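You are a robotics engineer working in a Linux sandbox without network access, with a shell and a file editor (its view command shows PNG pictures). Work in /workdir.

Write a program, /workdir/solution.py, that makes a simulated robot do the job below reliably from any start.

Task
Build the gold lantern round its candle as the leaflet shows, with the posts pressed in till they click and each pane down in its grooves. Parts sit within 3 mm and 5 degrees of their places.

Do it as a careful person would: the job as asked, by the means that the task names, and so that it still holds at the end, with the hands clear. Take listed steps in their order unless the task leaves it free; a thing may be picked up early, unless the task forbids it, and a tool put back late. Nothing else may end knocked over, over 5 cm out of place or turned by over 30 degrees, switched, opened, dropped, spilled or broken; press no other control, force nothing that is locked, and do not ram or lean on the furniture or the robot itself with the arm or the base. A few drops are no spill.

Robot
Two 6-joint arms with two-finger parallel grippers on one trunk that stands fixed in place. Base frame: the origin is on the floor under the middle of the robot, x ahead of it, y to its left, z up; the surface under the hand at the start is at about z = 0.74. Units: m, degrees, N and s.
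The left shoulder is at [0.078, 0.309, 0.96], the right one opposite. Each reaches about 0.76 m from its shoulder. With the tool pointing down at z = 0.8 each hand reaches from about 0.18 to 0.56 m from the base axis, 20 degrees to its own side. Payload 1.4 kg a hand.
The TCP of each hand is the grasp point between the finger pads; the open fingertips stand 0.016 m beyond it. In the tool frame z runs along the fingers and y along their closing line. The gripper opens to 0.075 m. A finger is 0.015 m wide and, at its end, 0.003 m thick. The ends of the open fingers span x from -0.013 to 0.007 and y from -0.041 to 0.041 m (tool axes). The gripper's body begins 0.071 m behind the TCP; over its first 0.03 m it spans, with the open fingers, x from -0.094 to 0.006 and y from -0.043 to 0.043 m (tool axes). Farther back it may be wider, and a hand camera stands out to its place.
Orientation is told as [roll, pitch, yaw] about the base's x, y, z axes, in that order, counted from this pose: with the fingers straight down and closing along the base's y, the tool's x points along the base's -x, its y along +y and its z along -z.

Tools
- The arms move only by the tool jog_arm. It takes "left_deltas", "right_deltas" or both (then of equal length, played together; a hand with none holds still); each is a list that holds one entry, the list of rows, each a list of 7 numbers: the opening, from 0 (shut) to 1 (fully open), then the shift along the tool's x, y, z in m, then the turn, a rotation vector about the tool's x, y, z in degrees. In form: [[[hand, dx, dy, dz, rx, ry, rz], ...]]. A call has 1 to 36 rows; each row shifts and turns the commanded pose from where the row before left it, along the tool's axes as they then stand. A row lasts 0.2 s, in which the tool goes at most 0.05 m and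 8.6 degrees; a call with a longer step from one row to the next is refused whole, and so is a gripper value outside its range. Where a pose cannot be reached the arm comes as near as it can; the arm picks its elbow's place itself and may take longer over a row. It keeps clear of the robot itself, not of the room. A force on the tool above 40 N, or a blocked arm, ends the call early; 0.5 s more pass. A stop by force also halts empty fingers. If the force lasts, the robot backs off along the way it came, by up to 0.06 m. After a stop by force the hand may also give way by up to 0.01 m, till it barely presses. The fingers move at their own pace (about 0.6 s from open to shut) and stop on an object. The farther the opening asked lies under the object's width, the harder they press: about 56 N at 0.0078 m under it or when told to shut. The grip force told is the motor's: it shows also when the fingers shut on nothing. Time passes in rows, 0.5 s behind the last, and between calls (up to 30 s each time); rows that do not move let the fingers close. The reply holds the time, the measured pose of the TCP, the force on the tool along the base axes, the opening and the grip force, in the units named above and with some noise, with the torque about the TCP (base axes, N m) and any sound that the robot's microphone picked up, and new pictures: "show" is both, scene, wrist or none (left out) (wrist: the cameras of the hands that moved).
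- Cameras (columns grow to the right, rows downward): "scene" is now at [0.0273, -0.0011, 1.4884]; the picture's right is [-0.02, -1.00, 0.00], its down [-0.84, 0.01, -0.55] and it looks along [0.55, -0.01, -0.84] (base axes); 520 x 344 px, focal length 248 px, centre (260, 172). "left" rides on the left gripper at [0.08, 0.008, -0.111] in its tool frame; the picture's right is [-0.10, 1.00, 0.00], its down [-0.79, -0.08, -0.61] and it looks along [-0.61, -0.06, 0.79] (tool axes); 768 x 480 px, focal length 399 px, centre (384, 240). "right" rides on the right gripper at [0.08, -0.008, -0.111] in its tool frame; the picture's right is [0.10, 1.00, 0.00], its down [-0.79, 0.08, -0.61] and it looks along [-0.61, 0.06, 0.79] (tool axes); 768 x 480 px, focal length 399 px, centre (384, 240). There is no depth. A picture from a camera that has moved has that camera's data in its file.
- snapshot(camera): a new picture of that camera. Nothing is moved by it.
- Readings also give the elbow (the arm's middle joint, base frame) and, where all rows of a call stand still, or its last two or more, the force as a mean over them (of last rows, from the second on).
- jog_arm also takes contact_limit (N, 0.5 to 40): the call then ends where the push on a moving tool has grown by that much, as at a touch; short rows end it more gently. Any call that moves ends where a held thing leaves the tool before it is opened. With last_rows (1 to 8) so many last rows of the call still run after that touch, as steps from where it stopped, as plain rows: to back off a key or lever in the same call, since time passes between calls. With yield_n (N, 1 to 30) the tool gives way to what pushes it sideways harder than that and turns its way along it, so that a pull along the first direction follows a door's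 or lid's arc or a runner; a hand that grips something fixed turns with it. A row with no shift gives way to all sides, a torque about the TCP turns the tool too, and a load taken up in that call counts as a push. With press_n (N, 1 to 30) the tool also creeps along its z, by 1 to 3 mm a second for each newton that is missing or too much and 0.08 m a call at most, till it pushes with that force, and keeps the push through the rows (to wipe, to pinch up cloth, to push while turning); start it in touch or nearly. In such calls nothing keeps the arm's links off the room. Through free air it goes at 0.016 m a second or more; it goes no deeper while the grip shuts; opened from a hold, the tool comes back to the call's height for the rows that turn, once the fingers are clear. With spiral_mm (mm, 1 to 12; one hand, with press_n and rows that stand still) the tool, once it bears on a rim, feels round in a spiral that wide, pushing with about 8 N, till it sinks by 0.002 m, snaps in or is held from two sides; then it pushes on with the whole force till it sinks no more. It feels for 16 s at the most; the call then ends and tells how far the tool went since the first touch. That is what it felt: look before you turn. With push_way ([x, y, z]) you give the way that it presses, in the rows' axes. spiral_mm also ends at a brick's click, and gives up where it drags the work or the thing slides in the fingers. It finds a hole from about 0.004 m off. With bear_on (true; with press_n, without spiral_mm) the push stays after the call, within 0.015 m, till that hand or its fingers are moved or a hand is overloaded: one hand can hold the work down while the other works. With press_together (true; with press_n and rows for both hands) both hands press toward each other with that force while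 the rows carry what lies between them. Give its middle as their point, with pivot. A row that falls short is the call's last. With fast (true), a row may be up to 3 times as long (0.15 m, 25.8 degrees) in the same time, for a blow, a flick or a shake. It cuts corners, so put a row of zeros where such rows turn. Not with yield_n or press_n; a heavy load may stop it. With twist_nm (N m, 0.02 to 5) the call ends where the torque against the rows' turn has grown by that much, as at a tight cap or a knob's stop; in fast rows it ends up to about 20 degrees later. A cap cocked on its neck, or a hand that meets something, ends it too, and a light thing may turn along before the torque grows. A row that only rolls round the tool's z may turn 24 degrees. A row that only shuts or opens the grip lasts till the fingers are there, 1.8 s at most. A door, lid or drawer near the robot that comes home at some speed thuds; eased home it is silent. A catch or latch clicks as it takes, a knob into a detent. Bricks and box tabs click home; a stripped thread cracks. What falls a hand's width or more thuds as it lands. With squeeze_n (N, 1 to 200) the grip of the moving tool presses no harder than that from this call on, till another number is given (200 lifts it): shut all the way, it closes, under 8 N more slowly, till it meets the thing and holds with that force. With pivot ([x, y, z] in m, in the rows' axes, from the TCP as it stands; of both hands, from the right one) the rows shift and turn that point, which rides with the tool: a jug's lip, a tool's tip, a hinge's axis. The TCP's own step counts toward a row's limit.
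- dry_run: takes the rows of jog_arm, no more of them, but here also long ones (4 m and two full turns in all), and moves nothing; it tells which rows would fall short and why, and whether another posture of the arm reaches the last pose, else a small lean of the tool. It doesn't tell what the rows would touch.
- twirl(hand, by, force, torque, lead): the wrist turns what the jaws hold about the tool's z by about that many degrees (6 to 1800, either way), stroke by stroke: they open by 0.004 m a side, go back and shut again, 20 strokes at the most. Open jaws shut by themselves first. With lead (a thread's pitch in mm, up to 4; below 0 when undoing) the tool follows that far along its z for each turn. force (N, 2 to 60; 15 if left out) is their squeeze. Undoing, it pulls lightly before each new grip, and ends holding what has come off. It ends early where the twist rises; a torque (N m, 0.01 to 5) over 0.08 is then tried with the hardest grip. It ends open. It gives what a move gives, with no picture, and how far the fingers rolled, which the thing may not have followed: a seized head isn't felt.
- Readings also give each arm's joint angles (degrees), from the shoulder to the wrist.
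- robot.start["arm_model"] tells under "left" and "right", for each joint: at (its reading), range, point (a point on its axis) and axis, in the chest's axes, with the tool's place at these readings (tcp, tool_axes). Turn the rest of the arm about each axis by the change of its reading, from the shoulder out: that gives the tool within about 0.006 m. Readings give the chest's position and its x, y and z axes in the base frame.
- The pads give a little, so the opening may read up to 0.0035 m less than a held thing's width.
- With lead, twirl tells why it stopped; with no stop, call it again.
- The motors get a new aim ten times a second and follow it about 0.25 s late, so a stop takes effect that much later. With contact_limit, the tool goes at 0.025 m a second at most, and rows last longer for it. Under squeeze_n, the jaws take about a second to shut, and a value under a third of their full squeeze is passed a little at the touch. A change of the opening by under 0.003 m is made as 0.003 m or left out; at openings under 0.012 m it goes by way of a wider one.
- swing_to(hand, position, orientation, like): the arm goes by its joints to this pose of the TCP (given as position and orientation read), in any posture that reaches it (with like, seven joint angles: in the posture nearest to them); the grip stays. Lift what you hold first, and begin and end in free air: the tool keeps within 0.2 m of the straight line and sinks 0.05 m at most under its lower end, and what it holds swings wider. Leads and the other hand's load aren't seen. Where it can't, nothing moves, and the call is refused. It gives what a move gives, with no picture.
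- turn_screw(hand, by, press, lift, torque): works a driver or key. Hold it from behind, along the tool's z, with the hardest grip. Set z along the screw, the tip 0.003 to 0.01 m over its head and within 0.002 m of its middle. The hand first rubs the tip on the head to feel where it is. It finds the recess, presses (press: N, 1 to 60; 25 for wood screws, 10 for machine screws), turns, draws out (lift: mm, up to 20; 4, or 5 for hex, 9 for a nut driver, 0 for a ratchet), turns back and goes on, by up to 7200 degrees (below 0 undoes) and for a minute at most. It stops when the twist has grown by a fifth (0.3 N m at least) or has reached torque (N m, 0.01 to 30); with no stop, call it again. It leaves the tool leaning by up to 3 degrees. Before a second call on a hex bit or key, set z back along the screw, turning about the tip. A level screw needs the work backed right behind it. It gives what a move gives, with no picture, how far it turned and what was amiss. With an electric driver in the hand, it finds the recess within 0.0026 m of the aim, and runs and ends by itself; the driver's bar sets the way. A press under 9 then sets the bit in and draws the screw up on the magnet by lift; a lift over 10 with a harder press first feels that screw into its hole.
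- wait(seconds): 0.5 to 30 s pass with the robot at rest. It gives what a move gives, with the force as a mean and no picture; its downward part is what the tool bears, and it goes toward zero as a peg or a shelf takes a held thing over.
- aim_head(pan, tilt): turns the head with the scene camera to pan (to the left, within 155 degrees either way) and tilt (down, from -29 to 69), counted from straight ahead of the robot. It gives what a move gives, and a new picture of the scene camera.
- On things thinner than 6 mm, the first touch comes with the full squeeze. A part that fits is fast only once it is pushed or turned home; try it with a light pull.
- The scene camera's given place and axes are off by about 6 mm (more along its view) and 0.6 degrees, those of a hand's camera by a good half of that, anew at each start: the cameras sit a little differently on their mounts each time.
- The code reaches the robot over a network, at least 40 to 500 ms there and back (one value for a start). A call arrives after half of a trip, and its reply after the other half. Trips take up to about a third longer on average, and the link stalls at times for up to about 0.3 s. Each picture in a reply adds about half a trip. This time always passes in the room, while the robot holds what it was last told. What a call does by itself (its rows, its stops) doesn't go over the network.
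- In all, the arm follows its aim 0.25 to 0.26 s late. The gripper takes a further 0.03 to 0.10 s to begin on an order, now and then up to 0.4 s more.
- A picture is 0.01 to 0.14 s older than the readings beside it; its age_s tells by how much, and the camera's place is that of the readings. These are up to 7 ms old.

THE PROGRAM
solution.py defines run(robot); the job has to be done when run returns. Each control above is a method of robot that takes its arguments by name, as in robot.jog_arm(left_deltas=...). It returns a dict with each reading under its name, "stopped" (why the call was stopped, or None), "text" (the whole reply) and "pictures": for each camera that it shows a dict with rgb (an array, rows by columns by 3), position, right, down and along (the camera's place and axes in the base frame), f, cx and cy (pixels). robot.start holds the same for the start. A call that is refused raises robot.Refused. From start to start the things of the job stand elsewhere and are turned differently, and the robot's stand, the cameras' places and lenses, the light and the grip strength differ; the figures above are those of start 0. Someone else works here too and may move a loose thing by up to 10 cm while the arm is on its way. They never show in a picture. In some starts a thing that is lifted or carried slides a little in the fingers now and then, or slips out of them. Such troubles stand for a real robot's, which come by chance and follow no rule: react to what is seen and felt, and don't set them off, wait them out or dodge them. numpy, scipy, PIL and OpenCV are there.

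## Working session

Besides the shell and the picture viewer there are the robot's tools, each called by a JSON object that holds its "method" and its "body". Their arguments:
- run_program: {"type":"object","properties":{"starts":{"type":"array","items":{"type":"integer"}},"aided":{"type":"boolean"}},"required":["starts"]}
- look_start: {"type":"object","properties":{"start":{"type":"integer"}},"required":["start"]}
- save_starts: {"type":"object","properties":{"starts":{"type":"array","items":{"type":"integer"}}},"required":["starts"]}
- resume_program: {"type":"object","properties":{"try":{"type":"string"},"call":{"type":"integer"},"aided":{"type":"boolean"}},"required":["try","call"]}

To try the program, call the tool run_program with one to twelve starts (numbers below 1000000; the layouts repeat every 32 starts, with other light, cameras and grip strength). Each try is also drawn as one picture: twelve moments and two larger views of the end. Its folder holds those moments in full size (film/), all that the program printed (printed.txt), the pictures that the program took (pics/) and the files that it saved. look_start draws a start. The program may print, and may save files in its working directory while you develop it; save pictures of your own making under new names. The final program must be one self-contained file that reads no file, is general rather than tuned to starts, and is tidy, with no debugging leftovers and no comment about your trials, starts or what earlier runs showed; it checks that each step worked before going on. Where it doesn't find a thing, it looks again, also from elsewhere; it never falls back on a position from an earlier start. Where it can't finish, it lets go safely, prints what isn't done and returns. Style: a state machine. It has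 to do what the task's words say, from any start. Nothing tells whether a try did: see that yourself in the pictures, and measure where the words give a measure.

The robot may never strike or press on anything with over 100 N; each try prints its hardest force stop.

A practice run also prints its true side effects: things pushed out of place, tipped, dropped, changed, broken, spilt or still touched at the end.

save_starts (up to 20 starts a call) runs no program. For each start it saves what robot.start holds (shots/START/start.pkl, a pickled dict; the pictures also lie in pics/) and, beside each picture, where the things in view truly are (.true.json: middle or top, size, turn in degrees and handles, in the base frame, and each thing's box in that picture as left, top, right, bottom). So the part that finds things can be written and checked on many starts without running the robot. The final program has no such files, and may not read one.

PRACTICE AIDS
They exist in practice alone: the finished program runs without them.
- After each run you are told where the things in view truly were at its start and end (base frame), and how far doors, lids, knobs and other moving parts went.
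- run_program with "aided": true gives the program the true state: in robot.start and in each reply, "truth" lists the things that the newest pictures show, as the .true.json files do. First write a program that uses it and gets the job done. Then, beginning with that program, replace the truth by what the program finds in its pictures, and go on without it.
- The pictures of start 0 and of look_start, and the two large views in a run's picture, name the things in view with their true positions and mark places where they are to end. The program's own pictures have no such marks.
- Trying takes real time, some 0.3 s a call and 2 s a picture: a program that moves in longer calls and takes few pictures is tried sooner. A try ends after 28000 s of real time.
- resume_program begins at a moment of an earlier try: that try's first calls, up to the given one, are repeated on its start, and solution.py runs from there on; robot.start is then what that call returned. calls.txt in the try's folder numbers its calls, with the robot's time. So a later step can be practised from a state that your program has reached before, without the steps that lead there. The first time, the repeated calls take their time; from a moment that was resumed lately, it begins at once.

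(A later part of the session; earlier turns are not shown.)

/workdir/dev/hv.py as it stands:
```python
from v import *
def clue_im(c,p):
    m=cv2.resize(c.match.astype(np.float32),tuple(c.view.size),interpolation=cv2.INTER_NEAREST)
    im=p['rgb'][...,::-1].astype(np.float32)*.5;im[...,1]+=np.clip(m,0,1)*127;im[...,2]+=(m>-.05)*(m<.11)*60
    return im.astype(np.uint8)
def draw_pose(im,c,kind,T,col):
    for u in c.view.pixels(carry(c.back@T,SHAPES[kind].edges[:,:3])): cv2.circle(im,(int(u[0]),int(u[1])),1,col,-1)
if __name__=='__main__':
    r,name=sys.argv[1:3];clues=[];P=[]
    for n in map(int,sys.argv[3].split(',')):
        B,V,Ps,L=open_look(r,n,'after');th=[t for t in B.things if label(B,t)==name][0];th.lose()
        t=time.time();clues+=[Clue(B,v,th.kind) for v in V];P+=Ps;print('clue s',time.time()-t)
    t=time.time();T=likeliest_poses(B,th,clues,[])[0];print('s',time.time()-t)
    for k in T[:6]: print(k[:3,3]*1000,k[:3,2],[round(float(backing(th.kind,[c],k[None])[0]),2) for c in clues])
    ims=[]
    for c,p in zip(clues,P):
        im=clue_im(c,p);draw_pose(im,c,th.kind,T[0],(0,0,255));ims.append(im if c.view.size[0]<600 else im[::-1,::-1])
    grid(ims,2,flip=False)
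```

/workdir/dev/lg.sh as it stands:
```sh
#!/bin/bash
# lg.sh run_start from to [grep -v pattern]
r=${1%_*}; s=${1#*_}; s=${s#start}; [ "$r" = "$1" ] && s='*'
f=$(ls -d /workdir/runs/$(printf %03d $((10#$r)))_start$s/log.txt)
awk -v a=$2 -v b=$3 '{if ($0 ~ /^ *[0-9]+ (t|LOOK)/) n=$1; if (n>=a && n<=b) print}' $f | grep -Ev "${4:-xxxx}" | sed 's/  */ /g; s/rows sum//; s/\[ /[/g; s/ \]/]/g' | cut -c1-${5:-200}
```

```bash
cd /workdir; cat src/58_hunt.py src/60_machine.py
```

```text
# --------------------------------------------------------------------------
# Hunting for a thing that is lost, and may have fallen
# --------------------------------------------------------------------------
# A thing's colour, the height of its middle, and points (mm) that fill its outline.
BODIES = {"candle": ("wax", 0.031, np.vstack([round_points(15, z, 8) for z in (4, 22, 40, 58)])),
          "post": ("gold", 0.0535, np.vstack([corners(5, 5, z) for z in range(-8, 120, 14)])),
          "pane": ("trellis", 0.0585, lattice(range(-39, 40, 13), [0], range(4, 117, 18))),
          "roof": ("gold", 0.012, np.vstack([border(57, 57, 8, 20), border(30, 30, 20, 30)])),
          "base": ("gold", 0.01, np.vstack([border(60, 60, 15, 20), border(30, 30, 20, 30)])),
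          "post block": ("wood", 0.01, border(110, 23, 15, 18)),
          "pane block": ("wood", 0.013, border(50, 90, 20, 18))}


class Clue:
    """What a picture tells of lost things: where their colours show without a known
    thing to account for them, and how far each pixel sees."""

    def __init__(self, bench, view):
        camera, maps = view.camera.pose(), colour_maps(view)
        self.view, self.back, self.step = view, inv(camera), view.size[0] // 190
        pixels = np.stack(np.meshgrid(*(np.arange(0, size, self.step) for size in view.size)), -1)
        far = carry(camera, view.rays(pixels.reshape(-1, 2)) * 2)

        def depth(shape, T, margin):
            parts = first_hit(shape.solids, carry(inv(T), camera[:3, 3]), carry(inv(T), far), margin)
            return parts.reshape(pixels.shape[:2]) * 2

        depths = {thing: depth(thing.shape, thing.pose(), 0.003) for thing in bench.placed()}
        self.depth, self.maps = np.min([depth(*screen) for screen in bench.screens()] + list(depths.values()), 0), {}
        for kind, (colour, _, _) in BODIES.items():
            self.maps[kind] = sample(cv2.blur(maps[colour], (self.step, self.step)), pixels) * 1.6 - 0.6
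            for thing in depths:
                if thing.kind == kind or colour in ("gold", "wood"):
                    self.maps[kind][(depths[thing] < 2) & (self.maps[kind] > 0.1)] = 0.1

    def matches(self, kind, points):
        """From 1 down to -0.6, how well points show a kind's colour. What is hidden counts 0."""
        seen = carry(self.back, points)
        cells = np.rint(self.view.pixels(seen) / self.step).astype(int)
        within = np.clip(cells, 0, np.array(self.depth.shape[::-1]) - 1)
        cell, depth = (within[..., 1], within[..., 0]), seen[..., 2]
        return self.maps[kind][cell] * ((cells == within).all(-1) & (depth > 0.03) & (depth < self.depth[cell] + 0.01))


def backing(bench, kind, clues, poses):
    """How much the clues speak for each pose. The colour should show on the thing,
    but not all round it, and it should not have been there all along."""
    body = BODIES[kind][2]
    points = moved_balls(poses, balls((body, 0)))[..., :3]
    halo = points.mean(1)[:, None] + round_points(np.linalg.norm(body - body.mean(0), axis=1).max() + 30, 0, 10) / 1000
    scores = [clue.matches(kind, points).mean(1) - np.maximum(clue.matches(kind, halo), 0).mean(1) for clue in clues]
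    old = np.maximum(bench.first_clue.matches(kind, points), 0).mean(1) if bench.first_clue else 0.0
    return (np.mean(scores, 0) - old) * np.sqrt(len(clues))


def likeliest_poses(bench, thing, clues, refuted):
    """Poses that the clues speak for, the best first. They touch something, keep away
    from refuted points, and rather lie flat and near where the thing was last."""
    middle, random, others = shift(z=BODIES[thing.kind][1]), bench.random, bench.clutter([thing])
    others.floor = TABLE
    rests = [np.eye(4)] * (thing.kind in PERIODS) + ([LYING[thing.kind]] if thing.kind in LYING else [])
    rests = np.array(rests) @ middle

    def poses(values):
        """Values are x, y, the height over a flat rest, two leans, the yaw and the rest's number."""
        T = turns(2, values[:, 5]) @ rests[values[:, 6].astype(int)]
        T[:, :3, :3] = Rotation.from_rotvec(values[:, 3:6] * [1, 1, 0], degrees=True).as_matrix() @ T[:, :3, :3]
        T[:, :3, 3] = values[:, :3] + (T[:, 2:3, 3] + TABLE) * Z
        return T @ inv(middle)

    def scores(values):
        T, lean = poses(values), np.hypot(values[:, 3], values[:, 4])
        gaps = others.gaps(moved_balls(T, BALLS[thing.kind]))
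        unlikely = ramp(np.abs(gaps), 0.004, 0.03) + ramp(lean, 0, 8) * 0.08 + lean / 600 + np.abs(values[:, 2])
        unlikely += np.linalg.norm(values[:, :2] - thing.point()[:2], axis=1) / 2
        unlikely += (values[:, 0] < bench.edge) | (values[:, 0] > 0.72) | (np.abs(values[:, 1]) > 0.6)
        for point in refuted:
            unlikely += ramp(np.linalg.norm(values[:, :2] - point[:2], axis=1), 0.07, 0.03) * 0.6
        return backing(bench, thing.kind, clues, T) - unlikely

    values = random.uniform((bench.edge, -0.6, 0, 0, 0, -180, 0), (0.72, 0.6, 0, 0, 0, 180, len(rests)), (16000, 7))
    values[:6000, :2] = thing.point()[:2] + random.normal(size=(6000, 2)) * 0.07
    values[:4000, 2:5] = random.uniform((0, -60, -60), (0.06, 60, 60), (4000, 3))
    values[:800, 2:5] = random.uniform((0, -15, -15), (0.16, 15, 15), (800, 3))
    merits, best = scores(values), np.zeros((12, 7))
    for k in range(len(best)):
        best[k] = values[merits.argmax()]
        merits[np.linalg.norm((values - best[k]) * [1, 1, 1, 0, 0, 0.0005, 1], axis=1) < 0.025] = -np.inf
    for size in np.geomspace(1, 0.08, 20):
        steps = random.normal(size=(len(best), 100, 7)) * size * [0.02, 0.02, 0.015, 15, 15, 30, 0]
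        steps *= (random.random(steps.shape) < 0.6) * (np.arange(100) > 0)[:, None]
        merits = scores((best[:, None] + steps).reshape(-1, 7)).reshape(len(best), -1)
        best, merits = best + steps[np.arange(len(best)), merits.argmax(1)], merits.max(1)
    best = best[np.argsort(-merits)]
    flat = (np.hypot(best[:, 3], best[:, 4]) < 7) & (best[:, 2] < 0.008)
    best[flat, 2:5] = 0
    return poses(best), flat


def free_places(bench, thing):
    """The places made for a thing that no other one is in, as (parent, pose on it)."""
    places = {"candle": [(bench.base, [CANDLE_PLACE])], "roof": [(bench.base, [ROOF_PLACE])],
              "post": [(bench.base, SOCKETS), (bench.post_block, POST_HOLES)],
              "pane": [(bench.base, GROOVES), (bench.pane_block, PANE_SLOTS)]}.get(thing.kind, [])
    return [(parent, place) for parent, spots in places for place in spots if parent.placed() and not any(
        other is not thing and norm(other.local[:3, 3] - place[:3, 3]) < 0.01 for other in bench.family(parent)[1:])]


def pose_guesses(bench, thing, clues, refuted):
    """What to try for a lost thing, as (parent, pose on it, doubt, pivot)."""
    middle, guesses = Z * BODIES[thing.kind][1], []
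    for T, flat in list(zip(*likeliest_poses(bench, thing, clues, refuted)))[:4]:
        if thing.kind not in LYING:
            turn = wrap(yaw_of(T) - yaw_of(thing.pose()), PERIODS[thing.kind])
            T = T @ spin(yaw_of(thing.pose()) + turn - yaw_of(T))
        sigma = doubt(4, 0.7, 0.7, 4) if flat else doubt(4, 4, 5, 5)
        for end in (np.eye(4), about(middle, pose(rot(Y * 180))))[:1 + (thing.kind in FALLEN and lean_of(T) > 45)]:
            guesses.append((ROOM, T @ end, sigma, pose((T @ end)[:3, :3].T, middle)))
    for parent, place in free_places(bench, thing):
        if norm((parent.pose() @ place)[:2, 3] - thing.point()[:2]) < 0.04:
            guesses.append((parent, place, bench.stray_in(parent), np.eye(4)))
    return guesses


def look_over(bench, points):
    """Views of some points: from each free hand, crosswise, and from the head."""
    arms, across = [arm for arm in bench.arms if not bench.family(arm)], None
    for arm in sorted(arms, key=lambda arm: norm(points.mean(0) - arm_foot(arm.side))):
        arm.asked_opening = FULL_OPENING
        with contextlib.suppress(Trouble):
            bench.travel(arm, *best_views(bench, arm, points.mean(0), points, across))
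            across = heading(bearing(points.mean(0) - arm.camera.point()))
    views = [bench.scene_view()] + [arm.view() for arm in arms]
    bench.judge(views)
    return views


def hunt(bench, thing):
    """Look for a lost thing all round with the head, then closely at the likeliest places."""
    clues, refuted = [Clue(bench, bench.scene_view(pan)) for pan in (25, -25)], []
    for attempt in range(6):
        points = carry(likeliest_poses(bench, thing, clues, refuted)[0][0], BODIES[thing.kind][2] / 1000)
        views, guesses = look_over(bench, points + Z * 0.005), []
        clues += [Clue(bench, view) for view in views]
        for parent, local, sigma, pivot in pose_guesses(bench, thing, clues, refuted):
            T = parent.pose() @ local
            score = backing(bench, thing.kind, clues[1 - len(views):], T[None])[0]
            if norm(carry(T, Z * BODIES[thing.kind][1]) - points.mean(0)) < 0.1:
                guesses.append((min(score, 0.5) / 2 + 0.15 * (parent is not ROOM), parent, local, sigma, pivot))
        if bench.try_poses(thing, views, guesses, 0.8):
            thing.misses = 0
            return
        refuted += [points.mean(0)] * (attempt % 2)
    raise Trouble(f"the {thing.kind} is not found")


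# --------------------------------------------------------------------------
# The state machine. Each state is a method that returns the next one.
# --------------------------------------------------------------------------
TROUBLES_IN_A_ROW, TROUBLES_IN_ALL, REGRIPS = 10, 40, (4, 7)
DEPTHS = {"post block": 0.013, "pane block": 0.02}


class Builder:
    def __init__(self, robot):
        self.robot, self.bench = robot, Bench(robot)
        self.done, self.sited, self.drawn = [], False, {}

    def run(self, state):
        troubles = 0
        while state:
            try:
                state = state()
            except (Trouble, self.robot.Refused) as trouble:
                print("Trouble:", trouble)
                troubles, self.bench.troubles = troubles + 1, self.bench.troubles + 1
                hopeful = self.bench.troubles < TROUBLES_IN_A_ROW and troubles < TROUBLES_IN_ALL
                state = self.recover if hopeful else self.give_up

    def survey(self):
        """Find what is not where it is believed to be: first with the hands where they are, then with them aside."""
        bench, before = self.bench, self.bench.base.pose()
        for aside in (False, True)[bench.edge is None:]:
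            for arm in bench.arms[:2 * aside]:
                bench.park(arm)
            view = bench.scene_view()
            bench.edge = bench.edge or table_edge(view)
            seen, missing = bench.judge([view]) if bench.placed() else ([], [])
            for thing in bench.things:
                support, loose = bench.support(thing, seen, missing), thing.parent is ROOM
                if loose and thing.misses < 2 and (support > 0 or thing.kind in PERIODS and bench.search(thing, view)):
                    thing.loosen(thing.sigma * thing.misses)
                elif aside and (thing.misses > 1 or loose and support < 0):
                    if thing not in self.done and thing.parent not in bench.arms:
                        thing.lose()
        if not bench.first_clue and bench.placed() == bench.things:
            bench.first_clue = Clue(bench, view)
        self.sited &= bool(distance(before, bench.base.pose()) < 0.025)
        for arm in bench.arms:
            bench.look(arm)
        return self.decide

    def decide(self):
        bench = self.bench
        if not all(thing.known for thing in bench.things):
            return self.find
        if not self.sited:
            return self.site_base
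        for parts, state in (([bench.candle], self.set_candle), (bench.posts, self.set_post),
                             (bench.panes, self.set_pane), ([bench.roof], self.set_roof)):
            if any(part not in self.done for part in parts):
                return state
        return self.inspect

    def find(self):
        """Look for a lost thing from elsewhere."""
        thing = next(thing for thing in self.bench.things if not thing.known)
        hunt(self.bench, thing)
        return self.decide

    def site_base(self):
        bench, base = self.bench, self.bench.base
        cost, site = best_site(bench, bench.family(base))
        if bench.candle.parent is ROOM and base.parent is ROOM:
            if best_site(bench, [base, bench.candle])[0] < cost - 0.3:
                return self.set_candle
        if base.parent is not ROOM or distance(site, base.pose()) > 0.001 and self.choose([base], ROOM, [site]):
            job = self.fetch([base], ROOM, [site])
            lower_base(job)
            job.let_go()
        self.sited = True
        return self.decide

    def set_candle(self):
        job = self.fetch([self.bench.candle], self.bench.base, [CANDLE_PLACE])
        lower(job, 0.009)
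        return self.finish(job)

    def set_post(self):
        job = self.fetch_next(self.bench.posts, SOCKETS, self.bench.left)
        if insert_post(job):
            self.progress(job.thing)
        job.let_go()
        return self.decide

    def set_pane(self):
        job = self.fetch_next(self.bench.panes, GROOVES, self.bench.right)
        slide_pane(job)
        return self.finish(job)

    def set_roof(self):
        job = self.fetch([self.bench.roof], self.bench.base, [ROOF_PLACE])
        lower_roof(job)
        return self.finish(job)

    def inspect(self):
        bench = self.bench
        for arm in bench.arms:
            bench.park(arm)
        seen, missing = bench.judge([bench.scene_view()])
        if bench.roof in missing:
            self.done.remove(bench.roof)
            raise Trouble("the roof is not seen on the lantern")
        print("The lantern is built.")

    def recover(self):
        """Stop pushing, let go of what is not being carried, and get clear."""
        bench = self.bench
        for arm in bench.arms:
            for thing in bench.family(arm)[:1]:
                if arm.holds(arm.handling.width):
                    thing.loosen(SLACK[thing.kind] * 6 * thing.misses)
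                else:
                    print(f"The {thing.kind} has slipped out of the fingers.")
                    thing.lose()
                    arm.weight = 0.0
            arm.relax()
            if not bench.family(arm) and arm.asked_opening == 0:
                arm.grip(arm.opening + 0.02)
            back_off(bench, arm)
        for arm in bench.arms:
            if any(thing.misses > 2 for thing in bench.family(arm)[:1]):
                bench.park(arm)
                self.release(arm)
        return self.survey

    def give_up(self):
        """Put back what is in the hands, take them aside, and tell what is not done."""
        bench = self.bench
        for arm in bench.arms:
            for step in (self.put_back, self.release, bench.park):
                try:
                    step(arm)
                except (Trouble, self.robot.Refused) as trouble:
                    print("Trouble:", trouble)
        left = [part.kind for part in (bench.candle, *bench.posts, *bench.panes, bench.roof) if part not in self.done]
        print("Not done:", ", ".join(f"{kind} ({left.count(kind)})" for kind in dict.fromkeys(left)) or "the last check")

    def put_back(self, arm):
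        for thing in self.bench.family(arm)[:1]:
            job = Carry(self.bench, thing, *arm.source)
            lower(job, DEPTHS.get(getattr(job.onto, "kind", None), 0.0))
            job.let_go()

    def release(self, arm):
        """Lower what is still held onto whatever is under it, and open the fingers."""
        load = self.bench.load(arm)
        if load:
            tools = np.array([shift(z=-k) @ arm.pose() for k in np.arange(0, 0.3, 0.004)])
            gaps = self.bench.obstacles(arm).gaps(arm_balls(arm.frames(arm.joints_for(tools)), arm.opening, load))
            arm.move(tools[np.argmax(gaps < 0.002)])
            arm.weight = 0.0
            self.bench.family(arm)[0].lose()
        if arm.asked_opening == 0:
            arm.grip(arm.opening + 0.02)
            back_off(self.bench, arm)

    def progress(self, part):
        self.done.append(part)
        self.bench.troubles = 0

    def finish(self, job):
        job.let_go()
        if not job.seated():
            raise Trouble(f"the {job.thing.kind} does not sit in its place")
        self.progress(job.thing)
        return self.decide

    def choose(self, things, onto, places):
        """The easiest of these things to take to the first of these places that any can be taken to:
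        (arm, thing, tool pose in its frame, place), or None."""
        arms = [arm for arm in self.bench.arms if not self.bench.family(arm)]
        for place in places if arms else ():
            options = [(*best_grip(self.bench, thing, onto.pose() @ place, arms), thing) for thing in things]
            cost, arm, hold, thing = min(options, key=lambda option: option[0])
            if cost < np.inf:
                return arm, thing, hold, place
        return None

    def fetch(self, things, onto, places):
        """Have one of these things in a hand, so held that it can be set in at one of these places."""
        bench, thing = self.bench, things[0]
        if thing.parent in bench.arms and bench.troubles in REGRIPS:
            self.put_back(thing.parent)
        if thing.parent not in bench.arms:
            choice = self.choose(things, onto, places)
            if not choice and handling_of(thing) in FALLEN.values():
                self.turn_round(thing, [onto.pose() @ place for place in places])
                choice = self.choose(things, onto, places)
            if not choice:
                raise Trouble(f"no hand can take a {thing.kind} to its place")
            arm, thing, hold, place = choice
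            take(bench, arm, thing, hold)
            places = [place] + places
        for place in places:
            job = Carry(bench, thing, onto, place)
            if job.cost < np.inf:
                return job
        self.put_back(thing.parent)
        raise Trouble(f"the {thing.kind} cannot be set in as it was held")

    def turn_round(self, thing, goals):
        """Lay a fallen thing down where it is easier to take."""
        cost, arm, hold, rest = best_rest(self.bench, thing, goals, self.bench.arms)
        if cost < np.inf:
            take(self.bench, arm, thing, hold)
            job = Carry(self.bench, thing, ROOM, rest)
            lower(job, 0.0)
            job.let_go()

    def fetch_next(self, parts, places, arm):
        """Fetch the next post or pane: one that has strayed, else one from its block. The far places come first."""
        bench, base = self.bench, self.bench.base
        filled = [part.local[:3, 3] for part in parts if part.parent is base]
        places = [place for place in places if all(norm(place[:3, 3] - spot) > 0.01 for spot in filled)]
        places.sort(key=lambda place: bench.whim() / 4 - norm((base.pose() @ place)[:2, 3] - arm_foot(arm.side)[:2]))
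        parts = [part for part in parts if part not in self.done]
        for part in parts:
            if part.parent is base:
                return self.fetch([part], base, [part.local] + places)
            if part.parent in (ROOM, *bench.arms):
                return self.fetch([part], base, places)
        return self.fetch(self.bring_in_reach(parts, base.pose() @ places[0], arm), base, places)

    def bring_in_reach(self, parts, goal, arm):
        """Draw a block nearer if some of its parts are hard to take, and put it back
        for the last part. Gives the parts that may be taken now."""
        bench, block = self.bench, parts[0].parent
        if block not in self.drawn and len(parts) > 1:
            worst = max(best_grip(bench, part, goal, bench.arms)[0] for part in parts)
            cost, handle, way = best_draw(bench, arm, parts, goal) if worst > 1.6 + bench.troubles else [np.inf] * 3
            if cost < worst:
                self.drawn[block] = handle, block.point()
                drag_block(bench, arm, handle, way)
        if block in self.drawn:
            handle, home = self.drawn[block]
            if parts != [handle]:
                return [part for part in parts if part is not handle]
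            for leeway in (LEEWAY, LEEWAY, LEEWAY + 0.01):
                way = (home - block.point()) * [1, 1, 0]
                short = way - unit(way) * leeway
                if norm(way) > leeway + 0.007 and best_drag(bench, arm, handle, short)[0] < np.inf:
                    drag_block(bench, arm, handle, short)
        return parts


def run(robot):
    builder = Builder(robot)
    builder.run(builder.survey)
```

```bash
cd /workdir; cat dev/tail.py; cat dev/load.py; cat dev/v.py; cat dev/hv2.py; ls dev
```

```text
# ======================= development harness =======================
import pickle,time,os,sys
np.set_printoptions(precision=2,suppress=True,linewidth=170)
LOGF=open('log.txt','w',buffering=1)
def log(*a): print(*a,file=LOGF)
class Tap:
    def __init__(s,r): s.r=r;s.start=r.start;s.Refused=r.Refused;s.n=0;s.truth=None;s.last=None
    def __getattr__(s,name):
        f=getattr(s.r,name)
        def call(**k):
            rep=f(**k);s.n+=1;s.last=rep
            if 'truth' in rep: s.truth=rep['truth']
            if name in('snapshot','aim_head'): s.pics.append((len(s.pics),k.get('camera','scene')))
            elif name=='dry_run':
                if 'short' in rep['text']: log('%4d'%s.n,'t DRY',rep['text'][:200])
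            elif name in('jog_arm','wait'):
                side='left' if 'left_deltas' in k else 'right';rows=np.array(k.get(side+'_deltas',[[[0]*7]])[0])
                extra=[x for x in rep['text'].split('\n') if not x.startswith(('left_','right_','chest','head','t:','right joints','left joints','The pict'))]
                log('%4d'%s.n,'t%.1f'%rep['t'],side[0],len(rows),'rows sum',np.round(rows[:,1:4].sum(0)*1000,1),'at',np.round(np.array(rep[side+'_position'])*1000,1),'F',rep[side+'_ft_force'],'op',rep[side+'_opening'],rep['stopped'] or '',extra or '',{a:b for a,b in k.items() if 'deltas' not in a} or '')
            return rep
        return call
    pics=[]
def nodes_of(B): return B.things+B.arms+[a.camera for a in B.arms]+[B.head]
def dump_state(B):
    N=nodes_of(B)
    return dict(edge=B.edge,first=B.first_clue and {k:(v if k!='view' else (v.f,v.centre,v.size)) for k,v in vars(B.first_clue).items()},b=B.belief.save(),n=[(None if n.parent is ROOM else N.index(n.parent),n.local,n.pivot,getattr(n,'known',None)) for n in N],sig=[(t.sigma,t.misses) for t in B.things],troubles=B.troubles,
      held=[([(tab,k) for tab in('HANDLING','FALLEN') for k,h in globals()[tab].items() if h is a.handling],a.source and (None if a.source[0] is ROOM else N.index(a.source[0]),a.source[1])) for a in B.arms],
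      arms=[{k:getattr(a,k) for k in('read','aim','lead','opening','asked_opening','told_mount','weight','lifted')} for a in B.arms])
def load_state(B,d):
    N=nodes_of(B);B.belief.restore(d['b']);B.edge=d.get('edge',.19);B.first_clue=None
    if d.get('first'):
        c=B.first_clue=Clue.__new__(Clue);vars(c).update(d['first']);v=c.view=View.__new__(View);v.f,v.centre,v.size=d['first']['view']
    for n,(p,l,pv,kn) in zip(N,d['n']):
        n.parent=ROOM if p is None else N[p];n.local=l;n.pivot=pv if pv.ndim==2 else pose(t=pv)
        if kn is not None: n.known=kn
    for a,v in zip(B.arms,d['arms']): a.__dict__.update(v)
    for t,v in zip(B.things,d.get('sig',())): t.sigma,t.misses=v
    B.troubles=d.get('troubles',0)
    for a,(h,so) in zip(B.arms,d.get('held',())): a.handling=globals()[h[0][0]][h[0][1]] if h else None;a.source=so and (ROOM if so[0] is None else N[so[0]],so[1])
def label(B,t): return t.kind.replace(' block','B')+(str((B.posts+B.panes).index(t)%4) if t in B.posts+B.panes else '')
_judge=Bench.judge;_fit=Bench.fit
def fit_(B,views,things=None):
    B.last_fit=_fit(B,views,things);return B.last_fit
def judge_(B,views):
    t=time.process_time();before=dump_state(B);before['first']=None;old={th:th.pose() for th in B.placed()}
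    seen,missing=_judge(B,views);f=B.last_fit;R=B.robot
    pics=R.pics[-len(views):]
    for th in old:
        d=offset(inv(old[th])@th.pose()) if th.parent is ROOM else offset(inv(th.relative(before['b'][0][th.slots]))@th.relative(B.belief.x[th.slots]))
        if th.kind=='candle': d[5]=0
        if norm(d[:3])>2.5 or norm(d[3:])>2.5: log('     SHIFT',label(B,th),'in hand' if th.parent in B.arms else '',d)
    pickle.dump(dict(before=before,after=dict(dump_state(B),first=None),pics=pics),open('look_%03d.pkl'%R.n,'wb'))
    log('%4d'%R.n,'LOOK',' '.join(c[0] for _,c in pics),' '.join('%s:%d/%.2f'%(label(B,th),f.count(th),f.share(th)) for th in f.met if f.count(th)),'MISSING' if missing else '',[label(B,m) for m in missing] or '','%.1fs'%(time.process_time()-t))
    return seen,missing
Bench.judge=judge_;Bench.fit=fit_
_settle=Arm.settle
def settle_(a,goal,tol,part=np.eye(4)):
    n=a.robot.n;_settle(a,goal,tol,part)
    log('     settle',a.robot.n-n,'calls, left',offset(inv(goal@part)@a.pose()@part))
Arm.settle=settle_
_miss=miss
def miss(A,B):
    if sys._getframe(1).f_code.co_name=='align': log('     align',offset(inv(B)@A))
    return _miss(A,B)

_steer=Arm.steer
def steer_(a,goal,step=.008):
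    _steer(a,goal,step);held=[t for t in BENCH[0].things if t.parent is a];part=inv(a.pose())@held[0].pose() if held else np.eye(4)
    G=goal@part;N=a.pose()@part
    log('       miss',(N[:3,3]-G[:3,3])*1000,rotvec(N[:3,:3]@G[:3,:3].T),'lead',((a.lead@a.read)[:3,3]-a.read[:3,3])*1000)
Arm.steer=steer_
BENCH=[]
_binit=Bench.__init__
def binit(B,robot): BENCH[:]=[B];_binit(B,robot)
Bench.__init__=binit


_try=Bench.try_poses
def try_(B,thing,views,guesses,needed):
    fits=[];f0=Bench.fit
    def ff(B,v,t=None): fits.append((f0(B,v,t),thing.pose()));return fits[-1][0]
    before=dump_state(B);Bench.fit=ff;r=_try(B,thing,views,guesses,needed);Bench.fit=f0
    if len(views)>1:
        pickle.dump(dict(before=before,after=dump_state(B),pics=B.robot.pics[-len(views):]),open('look_%03d.pkl'%(B.robot.n+5000),'wb'))
        for g,(f,T) in zip(guesses,fits): log('     TRY',label(B,thing),'%.2f'%g[0],'%d/%.2f'%(f.count(thing),f.share(thing)),'place' if g[1] is not ROOM else '',carry(T,Z*BODIES[thing.kind][1])*1000,T[:3,2])
        log('%4d'%B.robot.n,'t FOUND' if r else 't NOTFOUND',carry(thing.pose(),Z*BODIES[thing.kind][1])*1000,thing.pose()[:3,2])
    return r
Bench.try_poses=try_
DROPS={}
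_arrive=Carry.arrive
def arrive_(j):
    k=j.thing.kind;todo=DROPS.get(k)
    part=todo.pop(0) if todo else None
    if part is None: return _arrive(j)
    j.bench.park(j.bench.other(j.arm));a=j.arm
    aims=j.bench.route(a,j.tool(shift(z=j.handling.rise+.014))) or j.bench.route(a,j.tool(shift(z=j.handling.rise)))
    n=int(round(part*len(aims)))
    if n: a.send(aims[:n])
    a.grip(a.handling.opening+.02);a.send([a.aim]*3+[a.aim@shift(z=-.06)]);a.grip(0.0);log('%4d'%a.robot.n,'t DROPPED',k,j.thing.point()*1000)
    raise Trouble('dropped on purpose')
Carry.arrive=arrive_
_send=Arm.send;SENT=[]
def send_(a,aims,step=.045):
    _send(a,aims,step);SENT.append((a.robot.n,a.side,joint_angles(a.side,a.aim)[0],a.joints(),a.weight,a.halted));pickle.dump(SENT,open('sent.pkl','wb'))
Arm.send=send_
_let=Carry.let_go
def let_(j):
    a=offset(j.away());_let(j);log('   LEFT',label(j.bench,j.thing),j.arm.side,a,offset(j.away()))
Carry.let_go=let_
RESUME=None
def swap(v,f):
    if isinstance(v,(list,tuple,set)): return type(v)(swap(x,f) for x in v)
    if isinstance(v,dict): return {swap(k,f):swap(x,f) for k,x in v.items()}
    return f(v)
def plain(b): return swap({k:v for k,v in b.__dict__.items() if k not in('robot','bench')},lambda v:'#%d'%nodes_of(b.bench).index(v) if isinstance(v,Node) else v)
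def unplain(b,d): return swap(d,lambda v:nodes_of(b.bench)[int(v[1:])] if isinstance(v,str) and v[:1]=='#' else v)
def wrap_state(name):
    f=getattr(Builder,name)
    def g(b):
        log('%4d'%b.robot.n,'t STATE',name)
        pickle.dump((dump_state(b.bench),plain(b),name),open('state_%03d.pkl'%b.robot.n,'wb'))
        try: return f(b)
        except Exception as e:
            log('%4d'%b.robot.n,'t TROUBLE',repr(e));print(b.robot.n,name,end=' ');raise
    setattr(Builder,name,g)
for n_ in [n for n,f in Builder.__dict__.items() if callable(f) and n not in('__init__','run','decide') and f.__code__.co_argcount==1 and n.split('_')[0] in('survey','site','set','inspect','recover','draw','return','give','raise','right','find','regrip','mend')]: wrap_state(n_)
def run(robot):
    robot=Tap(robot);t0=time.time()
    if RESUME:
        st=robot.start;robot.start=pickle.load(open('/workdir/shots/0/start.pkl','rb'));b=Builder(robot);robot.start=st
        d,pl,name=pickle.load(open(RESUME,'rb'));load_state(b.bench,d);b.__dict__.update(unplain(b,pl));b.run(getattr(b,name))
    else:
        b=Builder(robot);b.run(b.survey)
    print('calls',robot.n,'pics',len(robot.pics),'real s',round(time.time()-t0),'cpu',round(time.process_time()))
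import glob,pickle,sys,os,time
W='/workdir/'
def source(upto=99): return ''.join(open(f).read() for f in sorted(glob.glob(W+'src/*.py')) if int(os.path.basename(f)[:2])<=upto)
open(W+'dev/_all.py','w').write(source())
from _all import *
np.set_printoptions(precision=2,suppress=True,linewidth=170)
def grid(ims,cols,out='a',flip=True):
    ims=[i[::-1,::-1] if flip else i for i in ims]
    H=max(a.shape[0] for a in ims);Wd=max(a.shape[1] for a in ims)
    ims=[cv2.copyMakeBorder(np.ascontiguousarray(a),0,H-a.shape[0],0,Wd-a.shape[1],0) for a in ims]
    while len(ims)%cols: ims.append(ims[0]*0)
    cv2.imwrite(W+'view/%s.png'%out,np.vstack([np.hstack(ims[i:i+cols]) for i in range(0,len(ims),cols)]))
def rpy2R(o): return Rotation.from_euler('xyz',o,degrees=True).as_matrix()@np.diag([-1.,1,-1])
import json
NAMES={'lantern base':'base','lantern roof':'roof','lantern candle':'candle','lantern post':'post','trellis pane':'pane','post block':'post block','slotted block':'pane block'}
def truth_things(items):
    out=[]
    for t in items:
        if t['name'] in NAMES:
            k=NAMES[t['name']];z=t['foot_top_z'][0]+(.013 if k=='post' else 0)
            T=standing(*t['centre'][:2],t['yaw'],z)
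            if not any(k==a and norm(T[:3,3]-b[:3,3])<.005 for a,b in out): out.append((k,T))
    return out
_LAY={}
def layout(start):
    s=start%32
    if s not in _LAY:
        items=sum([json.load(open(f))['things'] for f in glob.glob(W+f'shots/{s}/pics/*.true.json')],[])
        _LAY[s]=truth_things(items)
    return _LAY[s]

def shot(s): return pickle.load(open(W+f'shots/{s}/start.pkl','rb'))
class Fake:
    def __init__(s,d): s.start=d
    def snapshot(s,camera): return s.start
def true_bench(s):
    B=Bench(Fake(shot(s)));L=layout(s);tr=dict(L)
    for k,blk,z in(('post','post block',0),('pane','pane block',0)):
        P=[T for kk,T in L if kk==k]
        if blk not in tr: tr[blk]=standing(*np.mean([T[:2,3] for T in P],0),yaw_of(P[0]),.74)
    for th in B.things[:5]: th.put(ROOM,tr[th.kind],np.zeros(6))
    B.edge=table_edge(View(shot(s)['pictures']['scene'],Node(Belief(),np.zeros(6),camera_pose(shot(s)['pictures']['scene']))))
    return B
from load import *
import _all
src=open(W+'dev/tail.py').read()
exec(src[src.index('def nodes_of'):src.index('_judge=')])
def rundir(r):
    a,_,b=str(r).partition('_');return sorted(glob.glob(W+'runs/%03d_start'%int(a)+(b or '*')))[0]
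def picture(d,n,cam):
    f=sorted((f for f in glob.glob(d+'/pics/*.png') if not os.path.basename(f).startswith('000')),key=lambda f:int(os.path.basename(f).split('_')[0]))[n]
    assert cam in f,(f,cam)
    j=json.load(open(f[:-4]+'.json'));rgb=cv2.imread(f)[...,::-1].copy()
    return dict(j,rgb=rgb)
_B=[]
def bench0():
    if not _B: _B.append(Bench(Fake(shot(0))))
    return _B[0]
def open_look(r,n,when='before'):
    d=rundir(r);L=pickle.load(open(f'{d}/look_{n:03d}.pkl','rb'));B=bench0();load_state(B,L[when])
    P=[picture(d,k,c) for k,c in L['pics']]
    V=[View(p,B.head,2.0) if c=='scene' else View(p,getattr(B,c).camera) for p,(k,c) in zip(P,L['pics'])]
    return B,V,P,L
def overlay(B,v,p,z=1,box=None,col=(0,255,0),im=None):
    if im is None:
        im=p['rgb'][...,::-1].copy()
        if box: im=im[box[1]:box[3],box[0]:box[2]]
        im=cv2.resize(im,None,fx=z,fy=z,interpolation=cv2.INTER_CUBIC)
    pts,_,num=visible_edges(v,B.placed(),B.screens())
    for u in v.pixels(carry(inv(v.camera.pose()),pts)):
        u=(u+.5-(box[:2] if box else 0))*z-.5
        cv2.circle(im,(int(u[0]*16),int(u[1]*16)),12 if z<2 else 18,col,-1,cv2.LINE_AA,4)
    return im
def around(B,v,point,half):
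    u=v.pixels(carry(inv(v.camera.pose()),point));u=np.clip(u,half,v.size-half).astype(int)
    return (u[0]-half[0],u[1]-half[1],u[0]+half[0],u[1]+half[1])
if __name__=='__main__':
    # v.py run n[,n..] [thing[:dz] zoom]
    r=sys.argv[1];ims=[]
    for n in map(int,sys.argv[2].split(',')):
        B,V,P,L=open_look(r,n,'after')
        for v,p in zip(V,P):
            box,z=None,1
            if len(sys.argv)>3:
                name,_,dz=sys.argv[3].partition(':');z=float(sys.argv[4]);th=[t for t in B.things if label(B,t)==name][0]
                box=around(B,v,carry(th.pose(),[0,0,float(dz or 0)/1000]),np.array([int(320/z),int(240/z)]))
            im=overlay(B,v,p,z,box)
            ims.append(im if v.camera is B.head else im[::-1,::-1])
    grid(ims,min(2,len(ims)),flip=False)
from hv import *
r,name=sys.argv[1:3];ims=[]
for n in map(int,sys.argv[3].split(',')):
    B,V,P,L=open_look(r,n+5000,'after');th=[t for t in B.things if label(B,t)==name][0];T=th.pose();kn=th.known;th.lose()
    for v,p in zip(V,P):
        c=Clue(B,v);c.match=c.maps[th.kind];im=clue_im(c,p) if len(sys.argv)>4 else p['rgb'][...,::-1].copy()
        if kn: draw_pose(im,c,th.kind,T,(0,0,255))
        im=im if c.view.size[0]<600 else im[::-1,::-1]
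        ims.append(cv2.resize(im,(576,360),interpolation=cv2.INTER_AREA))
grid(ims,3,flip=False)
_all.py
a1.py
c1.py
c2.py
c3.py
cal_roof.py
cams.py
crop.py
e1.pkl
e1.py
e2.py
ed.py
exp1.py
exp2.py
exp3.py
exp4.py
exp5.py
exp6.py
f1.py
h1.py
hv.py
hv2.py
kin.py
kin0.py
kin_.py
lg.sh
lib0.py
lib1.py
load.py
mk.sh
mont.py
p1.py
p2.py
p3.py
plot.py
probe_b.pkl
r1.py
r2.py
r3.py
r4.py
rj.py
s1.py
s2.py
s3.py
show.py
survey.py
survey2.py
t1.py
t2.py
t3.py
t4.py
t5.py
t6.py
t7.py
t8.py
t9.py
tail.py
v.py
vis0.py
x1.py
x2.py
x3.py
x4.py
x5.py
x_drop.py
z.py
zoom.py
```

```bash
cd /workdir; dev/lg.sh 026_3 0 112 "DRY|LOOK" 170 | head -150
```

```text
 0 t STATE survey
 2 t2.1 l 6  [-10.6 -72. -23.1] at [270.2 401.2 1031.9] F [1.3, 0.8, 1.6] op 0.075 
 4 t5.5 r 12  [-1.6 -293.4 -88.8] at [271.7 -399.8 1031.4] F [1.2, -0.1, -0.3] op 0.075 
 SHIFT roof [2.82 0.85 0.01 -0. -0. -0.52]
 SHIFT postB [-0.93 -2.33 -0.01 -0. -0. -0.48]
 8 t STATE site_base
 10 t18.2 l 24  [-248.3 -472.3 290.9] at [368.4 -79.3 817.1] F [2.6, -3.1, -0.7] op 0.075 
 12 t19.7 l 2  [-1.4 3.6 9.6] at [371.2 -80.4 810.] F [-0.5, 1.1, 0.5] op 0.075 
 miss [-0.45 0.29 2.51] [0.02 -0.29 0.11] lead [0.23 -0.15 -1.27]
 settle 1 calls, left [0.14 -0.21 -2.55 -0.26 -0.15 -0.08]
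 13 t21.0 l 3  [-0.2 0.2 20.2] at [373.7 -82.9 789.4] F [-4.2, 2.3, 0.0] op 0.075 
 miss [0.63 0.27 0.61] [-0.01 -0.05 0.18] lead [-0.14 -0.3 -1.58]
 15 t22.2 l 1  [0.4 1.2 6.6] at [375. -83.3 783.5] F [-0.8, 1.8, 0.5] op 0.075 
 miss [0.42 -0.45 0.96] [0.03 -0.06 -0.04] lead [-0.36 -0.08 -2.07]
 settle 1 calls, left [-0.73 0.09 -0.87 -0.06 -0.01 0.05]
 16 t23.5 l 2  [0. 0. 0.] at [374.7 -84.8 783.5] F [4.7, -3.9, 0.0] op 0.0497 
 17 t25.6 l 7  [-18.2 -0.3 -33.3] at [374.5 -83.7 787.6] F [-0.7, 0.1, -6.4] op 0.0497 
 miss [-0.53 1.25 -3.88] [0.24 0.53 0.06] lead [0.06 -0.54 2.]
 settle 1 calls, left [1.54 0.47 3.73 0.29 0.5 -0.1]
 19 t27.5 l 4  [12.9 -6.2 -0.2] at [364.7 -76.3 788.] F [2.1, -3.0, -6.9] op 0.0497 
 miss [1.98 0.33 -0.37] [-0.09 -0.04 0.33] lead [-0.92 -0.76 2.12]
 20 t29.0 l 4  [11.3 -9.1 -1.8] at [351.5 -69.2 788.2] F [-0.9, 0.7, -7.4] op 0.0497 
 miss [0.86 0.28 -0.78] [-0.1 -0.05 0.21] lead [-1.32 -0.91 2.44]
 21 t30.5 l 4  [9.8 -10. -1.9] at [338.6 -62.9 789.7] F [1.2, -1.9, -7.4] op 0.0497 
 miss [0.13 -0.49 0.05] [0.03 -0.21 -0.28] lead [-1.25 -0.57 2.35]
 22 t32.0 l 4  [8.8 -10.7 -1.5] at [325.6 -55.6 791.2] F [1.7, -3.4, -7.3] op 0.0497 
 miss [-0.89 -0.56 0.86] [-0.21 -0.2 0.01] lead [-0.71 -0.33 1.87]
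 24 t33.3 l 1  [-0.8 1.2 3.9] at [327.5 -58.1 792.2] F [-1.4, 1.7, -6.8] op 0.0497 
 miss [0.25 -1.89 5.05] [-0.27 0.12 0.02] lead [-0.9 0.5 -0.66]
 25 t34.2 l 1  [2. -0.3 6.3] at [328. -58.2 786.9] F [0.1, 0.4, -6.4] op 0.0497 
 miss [0.93 -2.02 3.77] [-0.37 -0.08 0.05] lead [-1.33 1.38 -2.56]
 26 t35.1 l 1  [1.7 -0.5 4.7] at [327.4 -58.6 783.8] F [3.1, -1.3, -3.2] op 0.0497 
 miss [0.45 -2.47 3.69] [-0.48 -0.19 -0.03] lead [-1.48 2.47 -4.43]
 27 t36.3 l 2  [8.6 -6.1 12.9] at [328. -57.4 782.9] F [-0.2, 2.0, -0.3] op 0.0497 
 28 t38.0 l 2  [0. 0. 0.] at [327.3 -58.1 782.9] F [-0.4, 0.9, -0.6] op 0.0746 
 29 t39.5 l 4  [0.7 -0.2 -39.] at [326.3 -50.2 819.3] F [-0.9, 0.2, 0.1] op 0.0746 
 miss [-0.74 1.14 -2.75] [0.15 -0.02 0.21] lead [0.37 -0.58 1.38]
 LEFT base left [0.32 -2.49 0.69 -0.48 -0.17 -0.03] [0.98 -2.42 0.01 -0.01 0. -0.06]
 30 t STATE set_candle
 32 t44.3 l 17  [142.9 135.6 -46.3] at [336.2 157. 845.4] F [0.1, 0.1, 0.6] op 0.0746 
 34 t46.0 l 3  [-1.8 0.1 15.9] at [342. 156.2 829.9] F [0.9, 0.6, 0.3] op 0.0746 
 miss [1.26 -0.57 1.57] [0.02 -0.28 -0.08] lead [-0.63 0.29 -0.8]
 settle 1 calls, left [-1.65 -0.56 -1.16 -0. -0.28 0.09]
 35 t47.7 l 5  [0.5 0.2 34.5] at [349.5 156.4 796.5] F [-0.5, -0.4, 1.4] op 0.0746 
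 miss [-0.52 -0.03 0.77] [0.05 0.15 0.15] lead [-0.45 0.3 -1.19]
 37 t49.1 l 1  [-0. -0.1 6.2] at [352.3 155.8 790.7] F [1.7, -1.0, -0.5] op 0.0746 
 miss [0.82 -0.54 0.59] [0.05 -0.13 -0.19] lead [-0.87 0.57 -1.5]
 settle 1 calls, left [-0.96 -0.53 -0.34 0. -0.13 0.2]
 38 t50.5 l 2  [0. 0. 0.] at [351.3 156.2 789.6] F [-0.5, 0.4, 0.3] op 0.039 
 39 t51.8 l 3  [-7.4 -1.1 -20.7] at [350.2 156.5 807.6] F [-1.3, 1.2, -0.5] op 0.039 
 miss [-1.37 0.39 -2.] [0.2 0.29 -0.02] lead [0.56 -0.11 1.01]
 settle 1 calls, left [1.62 0.19 1.6 -0.18 0.29 0.08]
 42 t53.8 l 3  [-7.3 -31.3 -17.9] at [353.6 124. 829.] F [-1.8, 1.7, -1.5] op 0.039 
 43 t55.1 l 2  [0. 0. 0.] at [353.5 124.9 829.1] F [-1.1, 0.6, 0.0] op 0.075 
 44 t56.9 l 5  [0. 0. -60.] at [339.7 124.6 885.6] F [0.6, -0.1, -0.8] op 0.075 
 45 t58.4 l 2  [0. 0. 0.] at [339.8 124.9 887.2] F [-0.9, 0.2, -0.9] op 0.0 
 45 t DROPPED candle [337.56 125.14 836.58]
 45 t TROUBLE Trouble('dropped on purpose')
 45 t STATE recover
 46 t59.7 l 2  [0. 0. 0.] at [339.8 124.9 887.5] F [0.9, -0.8, -0.9] op 0.02 
 46 t STATE survey
 50 t65.0 l 12  [-9.8 284.5 -148.1] at [278.8 398.6 1026.9] F [0.5, 0.5, -0.6] op 0.02 
 54 t STATE find
 60 t77.0 l 16  [159.7 -258.7 160.5] at [340.5 82.2 856.7] F [-1.1, 0.4, -1.2] op 0.0745 
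 62 t83.4 r 27  [-320.4 57.1 303.1] at [444.5 -35. 890.4] F [-0.5, 0.1, -0.1] op 0.075 
 TRY candle 0.25 182/0.92 [346.69 125.67 771.32] [0. -0.01 1.]
 TRY candle 0.25 183/0.91 [346.62 125.68 771.34] [-0. -0.01 1.]
 TRY candle 0.25 181/0.91 [346.71 125.57 771.33] [0. -0. 1.]
 TRY candle 0.25 185/0.92 [346.77 125.72 771.34] [-0. -0.01 1.]
 66 t FOUND [346.77 125.72 771.34] [-0. -0.01 1.]
 66 t STATE set_candle
 68 t93.2 l 16  [-171.7 252.9 -156.5] at [278. 399.4 1028.] F [0.1, -0.4, -1.1] op 0.0745 
 70 t96.0 r 9  [-136.1 34.2 108.5] at [353. 118.6 853.9] F [0.3, -1.1, 0.6] op 0.075 
 72 t97.6 r 3  [1.1 1.8 14.6] at [352. 120.4 838.8] F [1.3, 1.7, 0.0] op 0.075 
 miss [2.18 -1.66 2.49] [0.02 -0.09 -0.21] lead [-1.11 0.83 -1.25]
 settle 1 calls, left [1.2 -1.89 -2.95 0.15 -0.01 0.17]
 73 t99.3 r 5  [0.2 2.3 35.4] at [347.6 132.3 804.8] F [-1.5, -2.0, 0.4] op 0.075 
 miss [-0.41 -0.11 0.75] [0.08 0.01 0.33] lead [-0.91 0.88 -1.63]
 75 t100.6 r 1  [0.4 0.4 6.2] at [346.6 134.5 798.8] F [-2.0, -2.3, 0.1] op 0.075 
 miss [-0.73 0.56 0.31] [0.09 -0.08 -0.05] lead [-0.55 0.59 -1.8]
 settle 1 calls, left [-0.73 0.63 -0.11 0.1 -0.07 0.02]
 76 t102.0 r 2  [0. 0. 0.] at [346.3 133.5 797.1] F [-0.4, -0.7, -0.4] op 0.0384 
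 77 t103.6 r 4  [-7.4 -1.6 -21.9] at [347.7 131.2 814.1] F [2.7, 2.9, -0.9] op 0.0384 
 miss [1.03 -2.17 -2.89] [-0.21 0.26 -0.2] lead [-0.66 0.98 1.46]
 78 t104.5 r 1  [-1.5 0.4 -1.] at [345.8 132.7 814.6] F [-0.3, -0.3, -1.2] op 0.0384 
 miss [-0.82 -0.79 -2.42] [-0.31 0.24 0.01] lead [-0.37 1.22 2.7]
 settle 2 calls, left [1.06 0.69 2.2 -0.28 0.27 0.08]
 81 t107.6 r 9  [161.9 38.6 -89.6] at [323.6 -49. 849.5] F [0.6, 0.6, -0.6] op 0.0384 
 83 t109.3 r 3  [6.7 0.1 20.6] at [325.3 -47.7 832.] F [0.4, 0.7, 0.2] op 0.0384 
 miss [0.72 2. 2.46] [0.32 -0.23 -0.02] lead [-0.25 -0.85 -1.24]
 85 t110.7 r 1  [3.5 -0.2 4.9] at [324.2 -49.8 825.4] F [-1.7, -1.4, -1.0] op 0.0384 
 miss [-1.15 0.48 0.28] [0.09 -0.16 0.07] lead [0.38 -1.07 -1.38]
 86 t111.6 r 1  [0.2 -0.6 0.1] at [324.9 -51.1 824.5] F [-2.0, -1.3, 0.3] op 0.0384 
 miss [-0.6 -0.92 -0.54] [0. 0.03 0.01] lead [0.66 -0.61 -1.11]
 settle 2 calls, left [-0.4 -1.02 -0.55 -0. 0.03 0.01]
 87 t112.5 r 1  [1.3 -0.1 5.6] at [325. -49.2 819.6] F [-0.3, -0.3, 1.2] op 0.0384 
 miss [-0.4 0.81 0.54] [-0.01 0.02 0.1] lead [0.84 -1.04 -1.38]
 88 t113.4 r 1  [1.5 0. 3.5] at [326.2 -49. 817.5] F [-0.1, 0.3, 0.1] op 0.0384 
 miss [0.81 1.23 1.96] [0.3 0.04 0.08] lead [0.42 -1.53 -2.36]
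 89 t114.3 r 1  [1.8 0.6 4.1] at [326.1 -48.7 812.9] F [-0.5, -0.4, 0.8] op 0.0384 
 miss [0.77 1.51 0.87] [0.4 0.04 0.06] lead [0.01 -2.14 -2.8]
 91 t115.6 r 1  [-0.5 0.4 -0.9] at [325.9 -48.4 813.1] F [0.1, 0.2, 0.1] op 0.0384 
 92 t116.9 r 2  [0. 0. 0.] at [325.4 -49.4 812.1] F [0.7, 0.7, -0.9] op 0.075 
 93 t118.6 r 5  [-1.3 -1.3 -54.6] at [325.1 -67.1 862.3] F [-1.7, -0.9, -1.1] op 0.075 
 miss [-1.66 -1.42 -2.11] [-0.29 0.1 -0.23] lead [0.81 0.71 1.08]
 LEFT candle right [0.76 0.57 -0.43 0.4 0.17 0.2] [0.38 -0.59 0.15 0.43 0.26 -0.01]
 94 t STATE set_post
 96 t124.7 r 23  [223.6 -236.7 -247.6] at [278.5 -404.4 1030.] F [0.4, 0.2, -1.2] op 0.075 
 98 t128.2 l 13  [-128.1 -224.9 175.8] at [474. 198.3 906.8] F [-1.1, 0.8, -0.9] op 0.0415 
 100 t129.9 l 3  [0.5 -0.5 15.6] at [478. 196.5 891.9] F [-1.3, 0.3, 0.3] op 0.0415 
 miss [0.14 -0.68 2.8] [0.01 -0.22 -0.06] lead [-0.07 0.34 -1.41]
 settle 1 calls, left [-1.13 -0.66 -2.56 -0. -0.22 0.06]
 101 t131.6 l 5  [0.3 0.4 35.1] at [489.5 195.2 859.7] F [-0.6, -0.2, 0.2] op 0.0415 
 miss [0.02 -1.26 2.27] [0.02 -0.27 0.04] lead [-0.15 0.97 -2.58]
 103 t133.1 l 2  [0.6 1.5 7.2] at [490.6 197.8 851.2] F [-0.1, 0.2, 0.7] op 0.0415 
 miss [-0.78 0.66 -0.35] [0.03 0.05 0.06] lead [0.21 0.63 -2.41]
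 settle 1 calls, left [0.89 0.61 0.05 -0.05 0.05 -0.05]
 104 t134.5 l 2  [0. 0. 0.] at [490.6 197.6 851.] F [0.7, -0.6, 0.0] op 0.0174 
 105 t136.0 l 4  [-10.6 -0.7 -27.8] at [490.5 196.5 874.1] F [1.1, 0.8, -0.6] op 0.0174 
 miss [-0.39 -0.96 -2.97] [0.11 0.11 -0.06] lead [0.1 0.57 1.49]
 settle 1 calls, left [1.13 -1.16 2.73 -0.08 0.12 0.09]
 108 t140.0 l 13  [-54. -189.7 0.2] at [443.9 5.4 894.3] F [-2.2, 2.1, -1.5] op 0.0174 
 109 t141.5 l 2  [0. 0. 0.] at [444.2 5.3 894.2] F [0.7, 0.0, -0.6] op 0.062 
 110 t143.2 l 5  [0. 0. -60.] at [433.7 20.5 949.4] F [-0.9, 1.0, -0.6] op 0.062 
 111 t144.7 l 2  [0. 0. 0.] at [434. 21. 952.3] F [-0.1, 0.7, 0.8] op 0.0 
 111 t DROPPED post [427.12 18.57 858.92]
 111 t TROUBLE Trouble('dropped on purpose')
 111 t STATE recover
 112 t146.0 l 2  [0. 0. 0.] at [434.3 21.4 952.2] F [-0.2, 1.1, 0.0] op 0.02 
```

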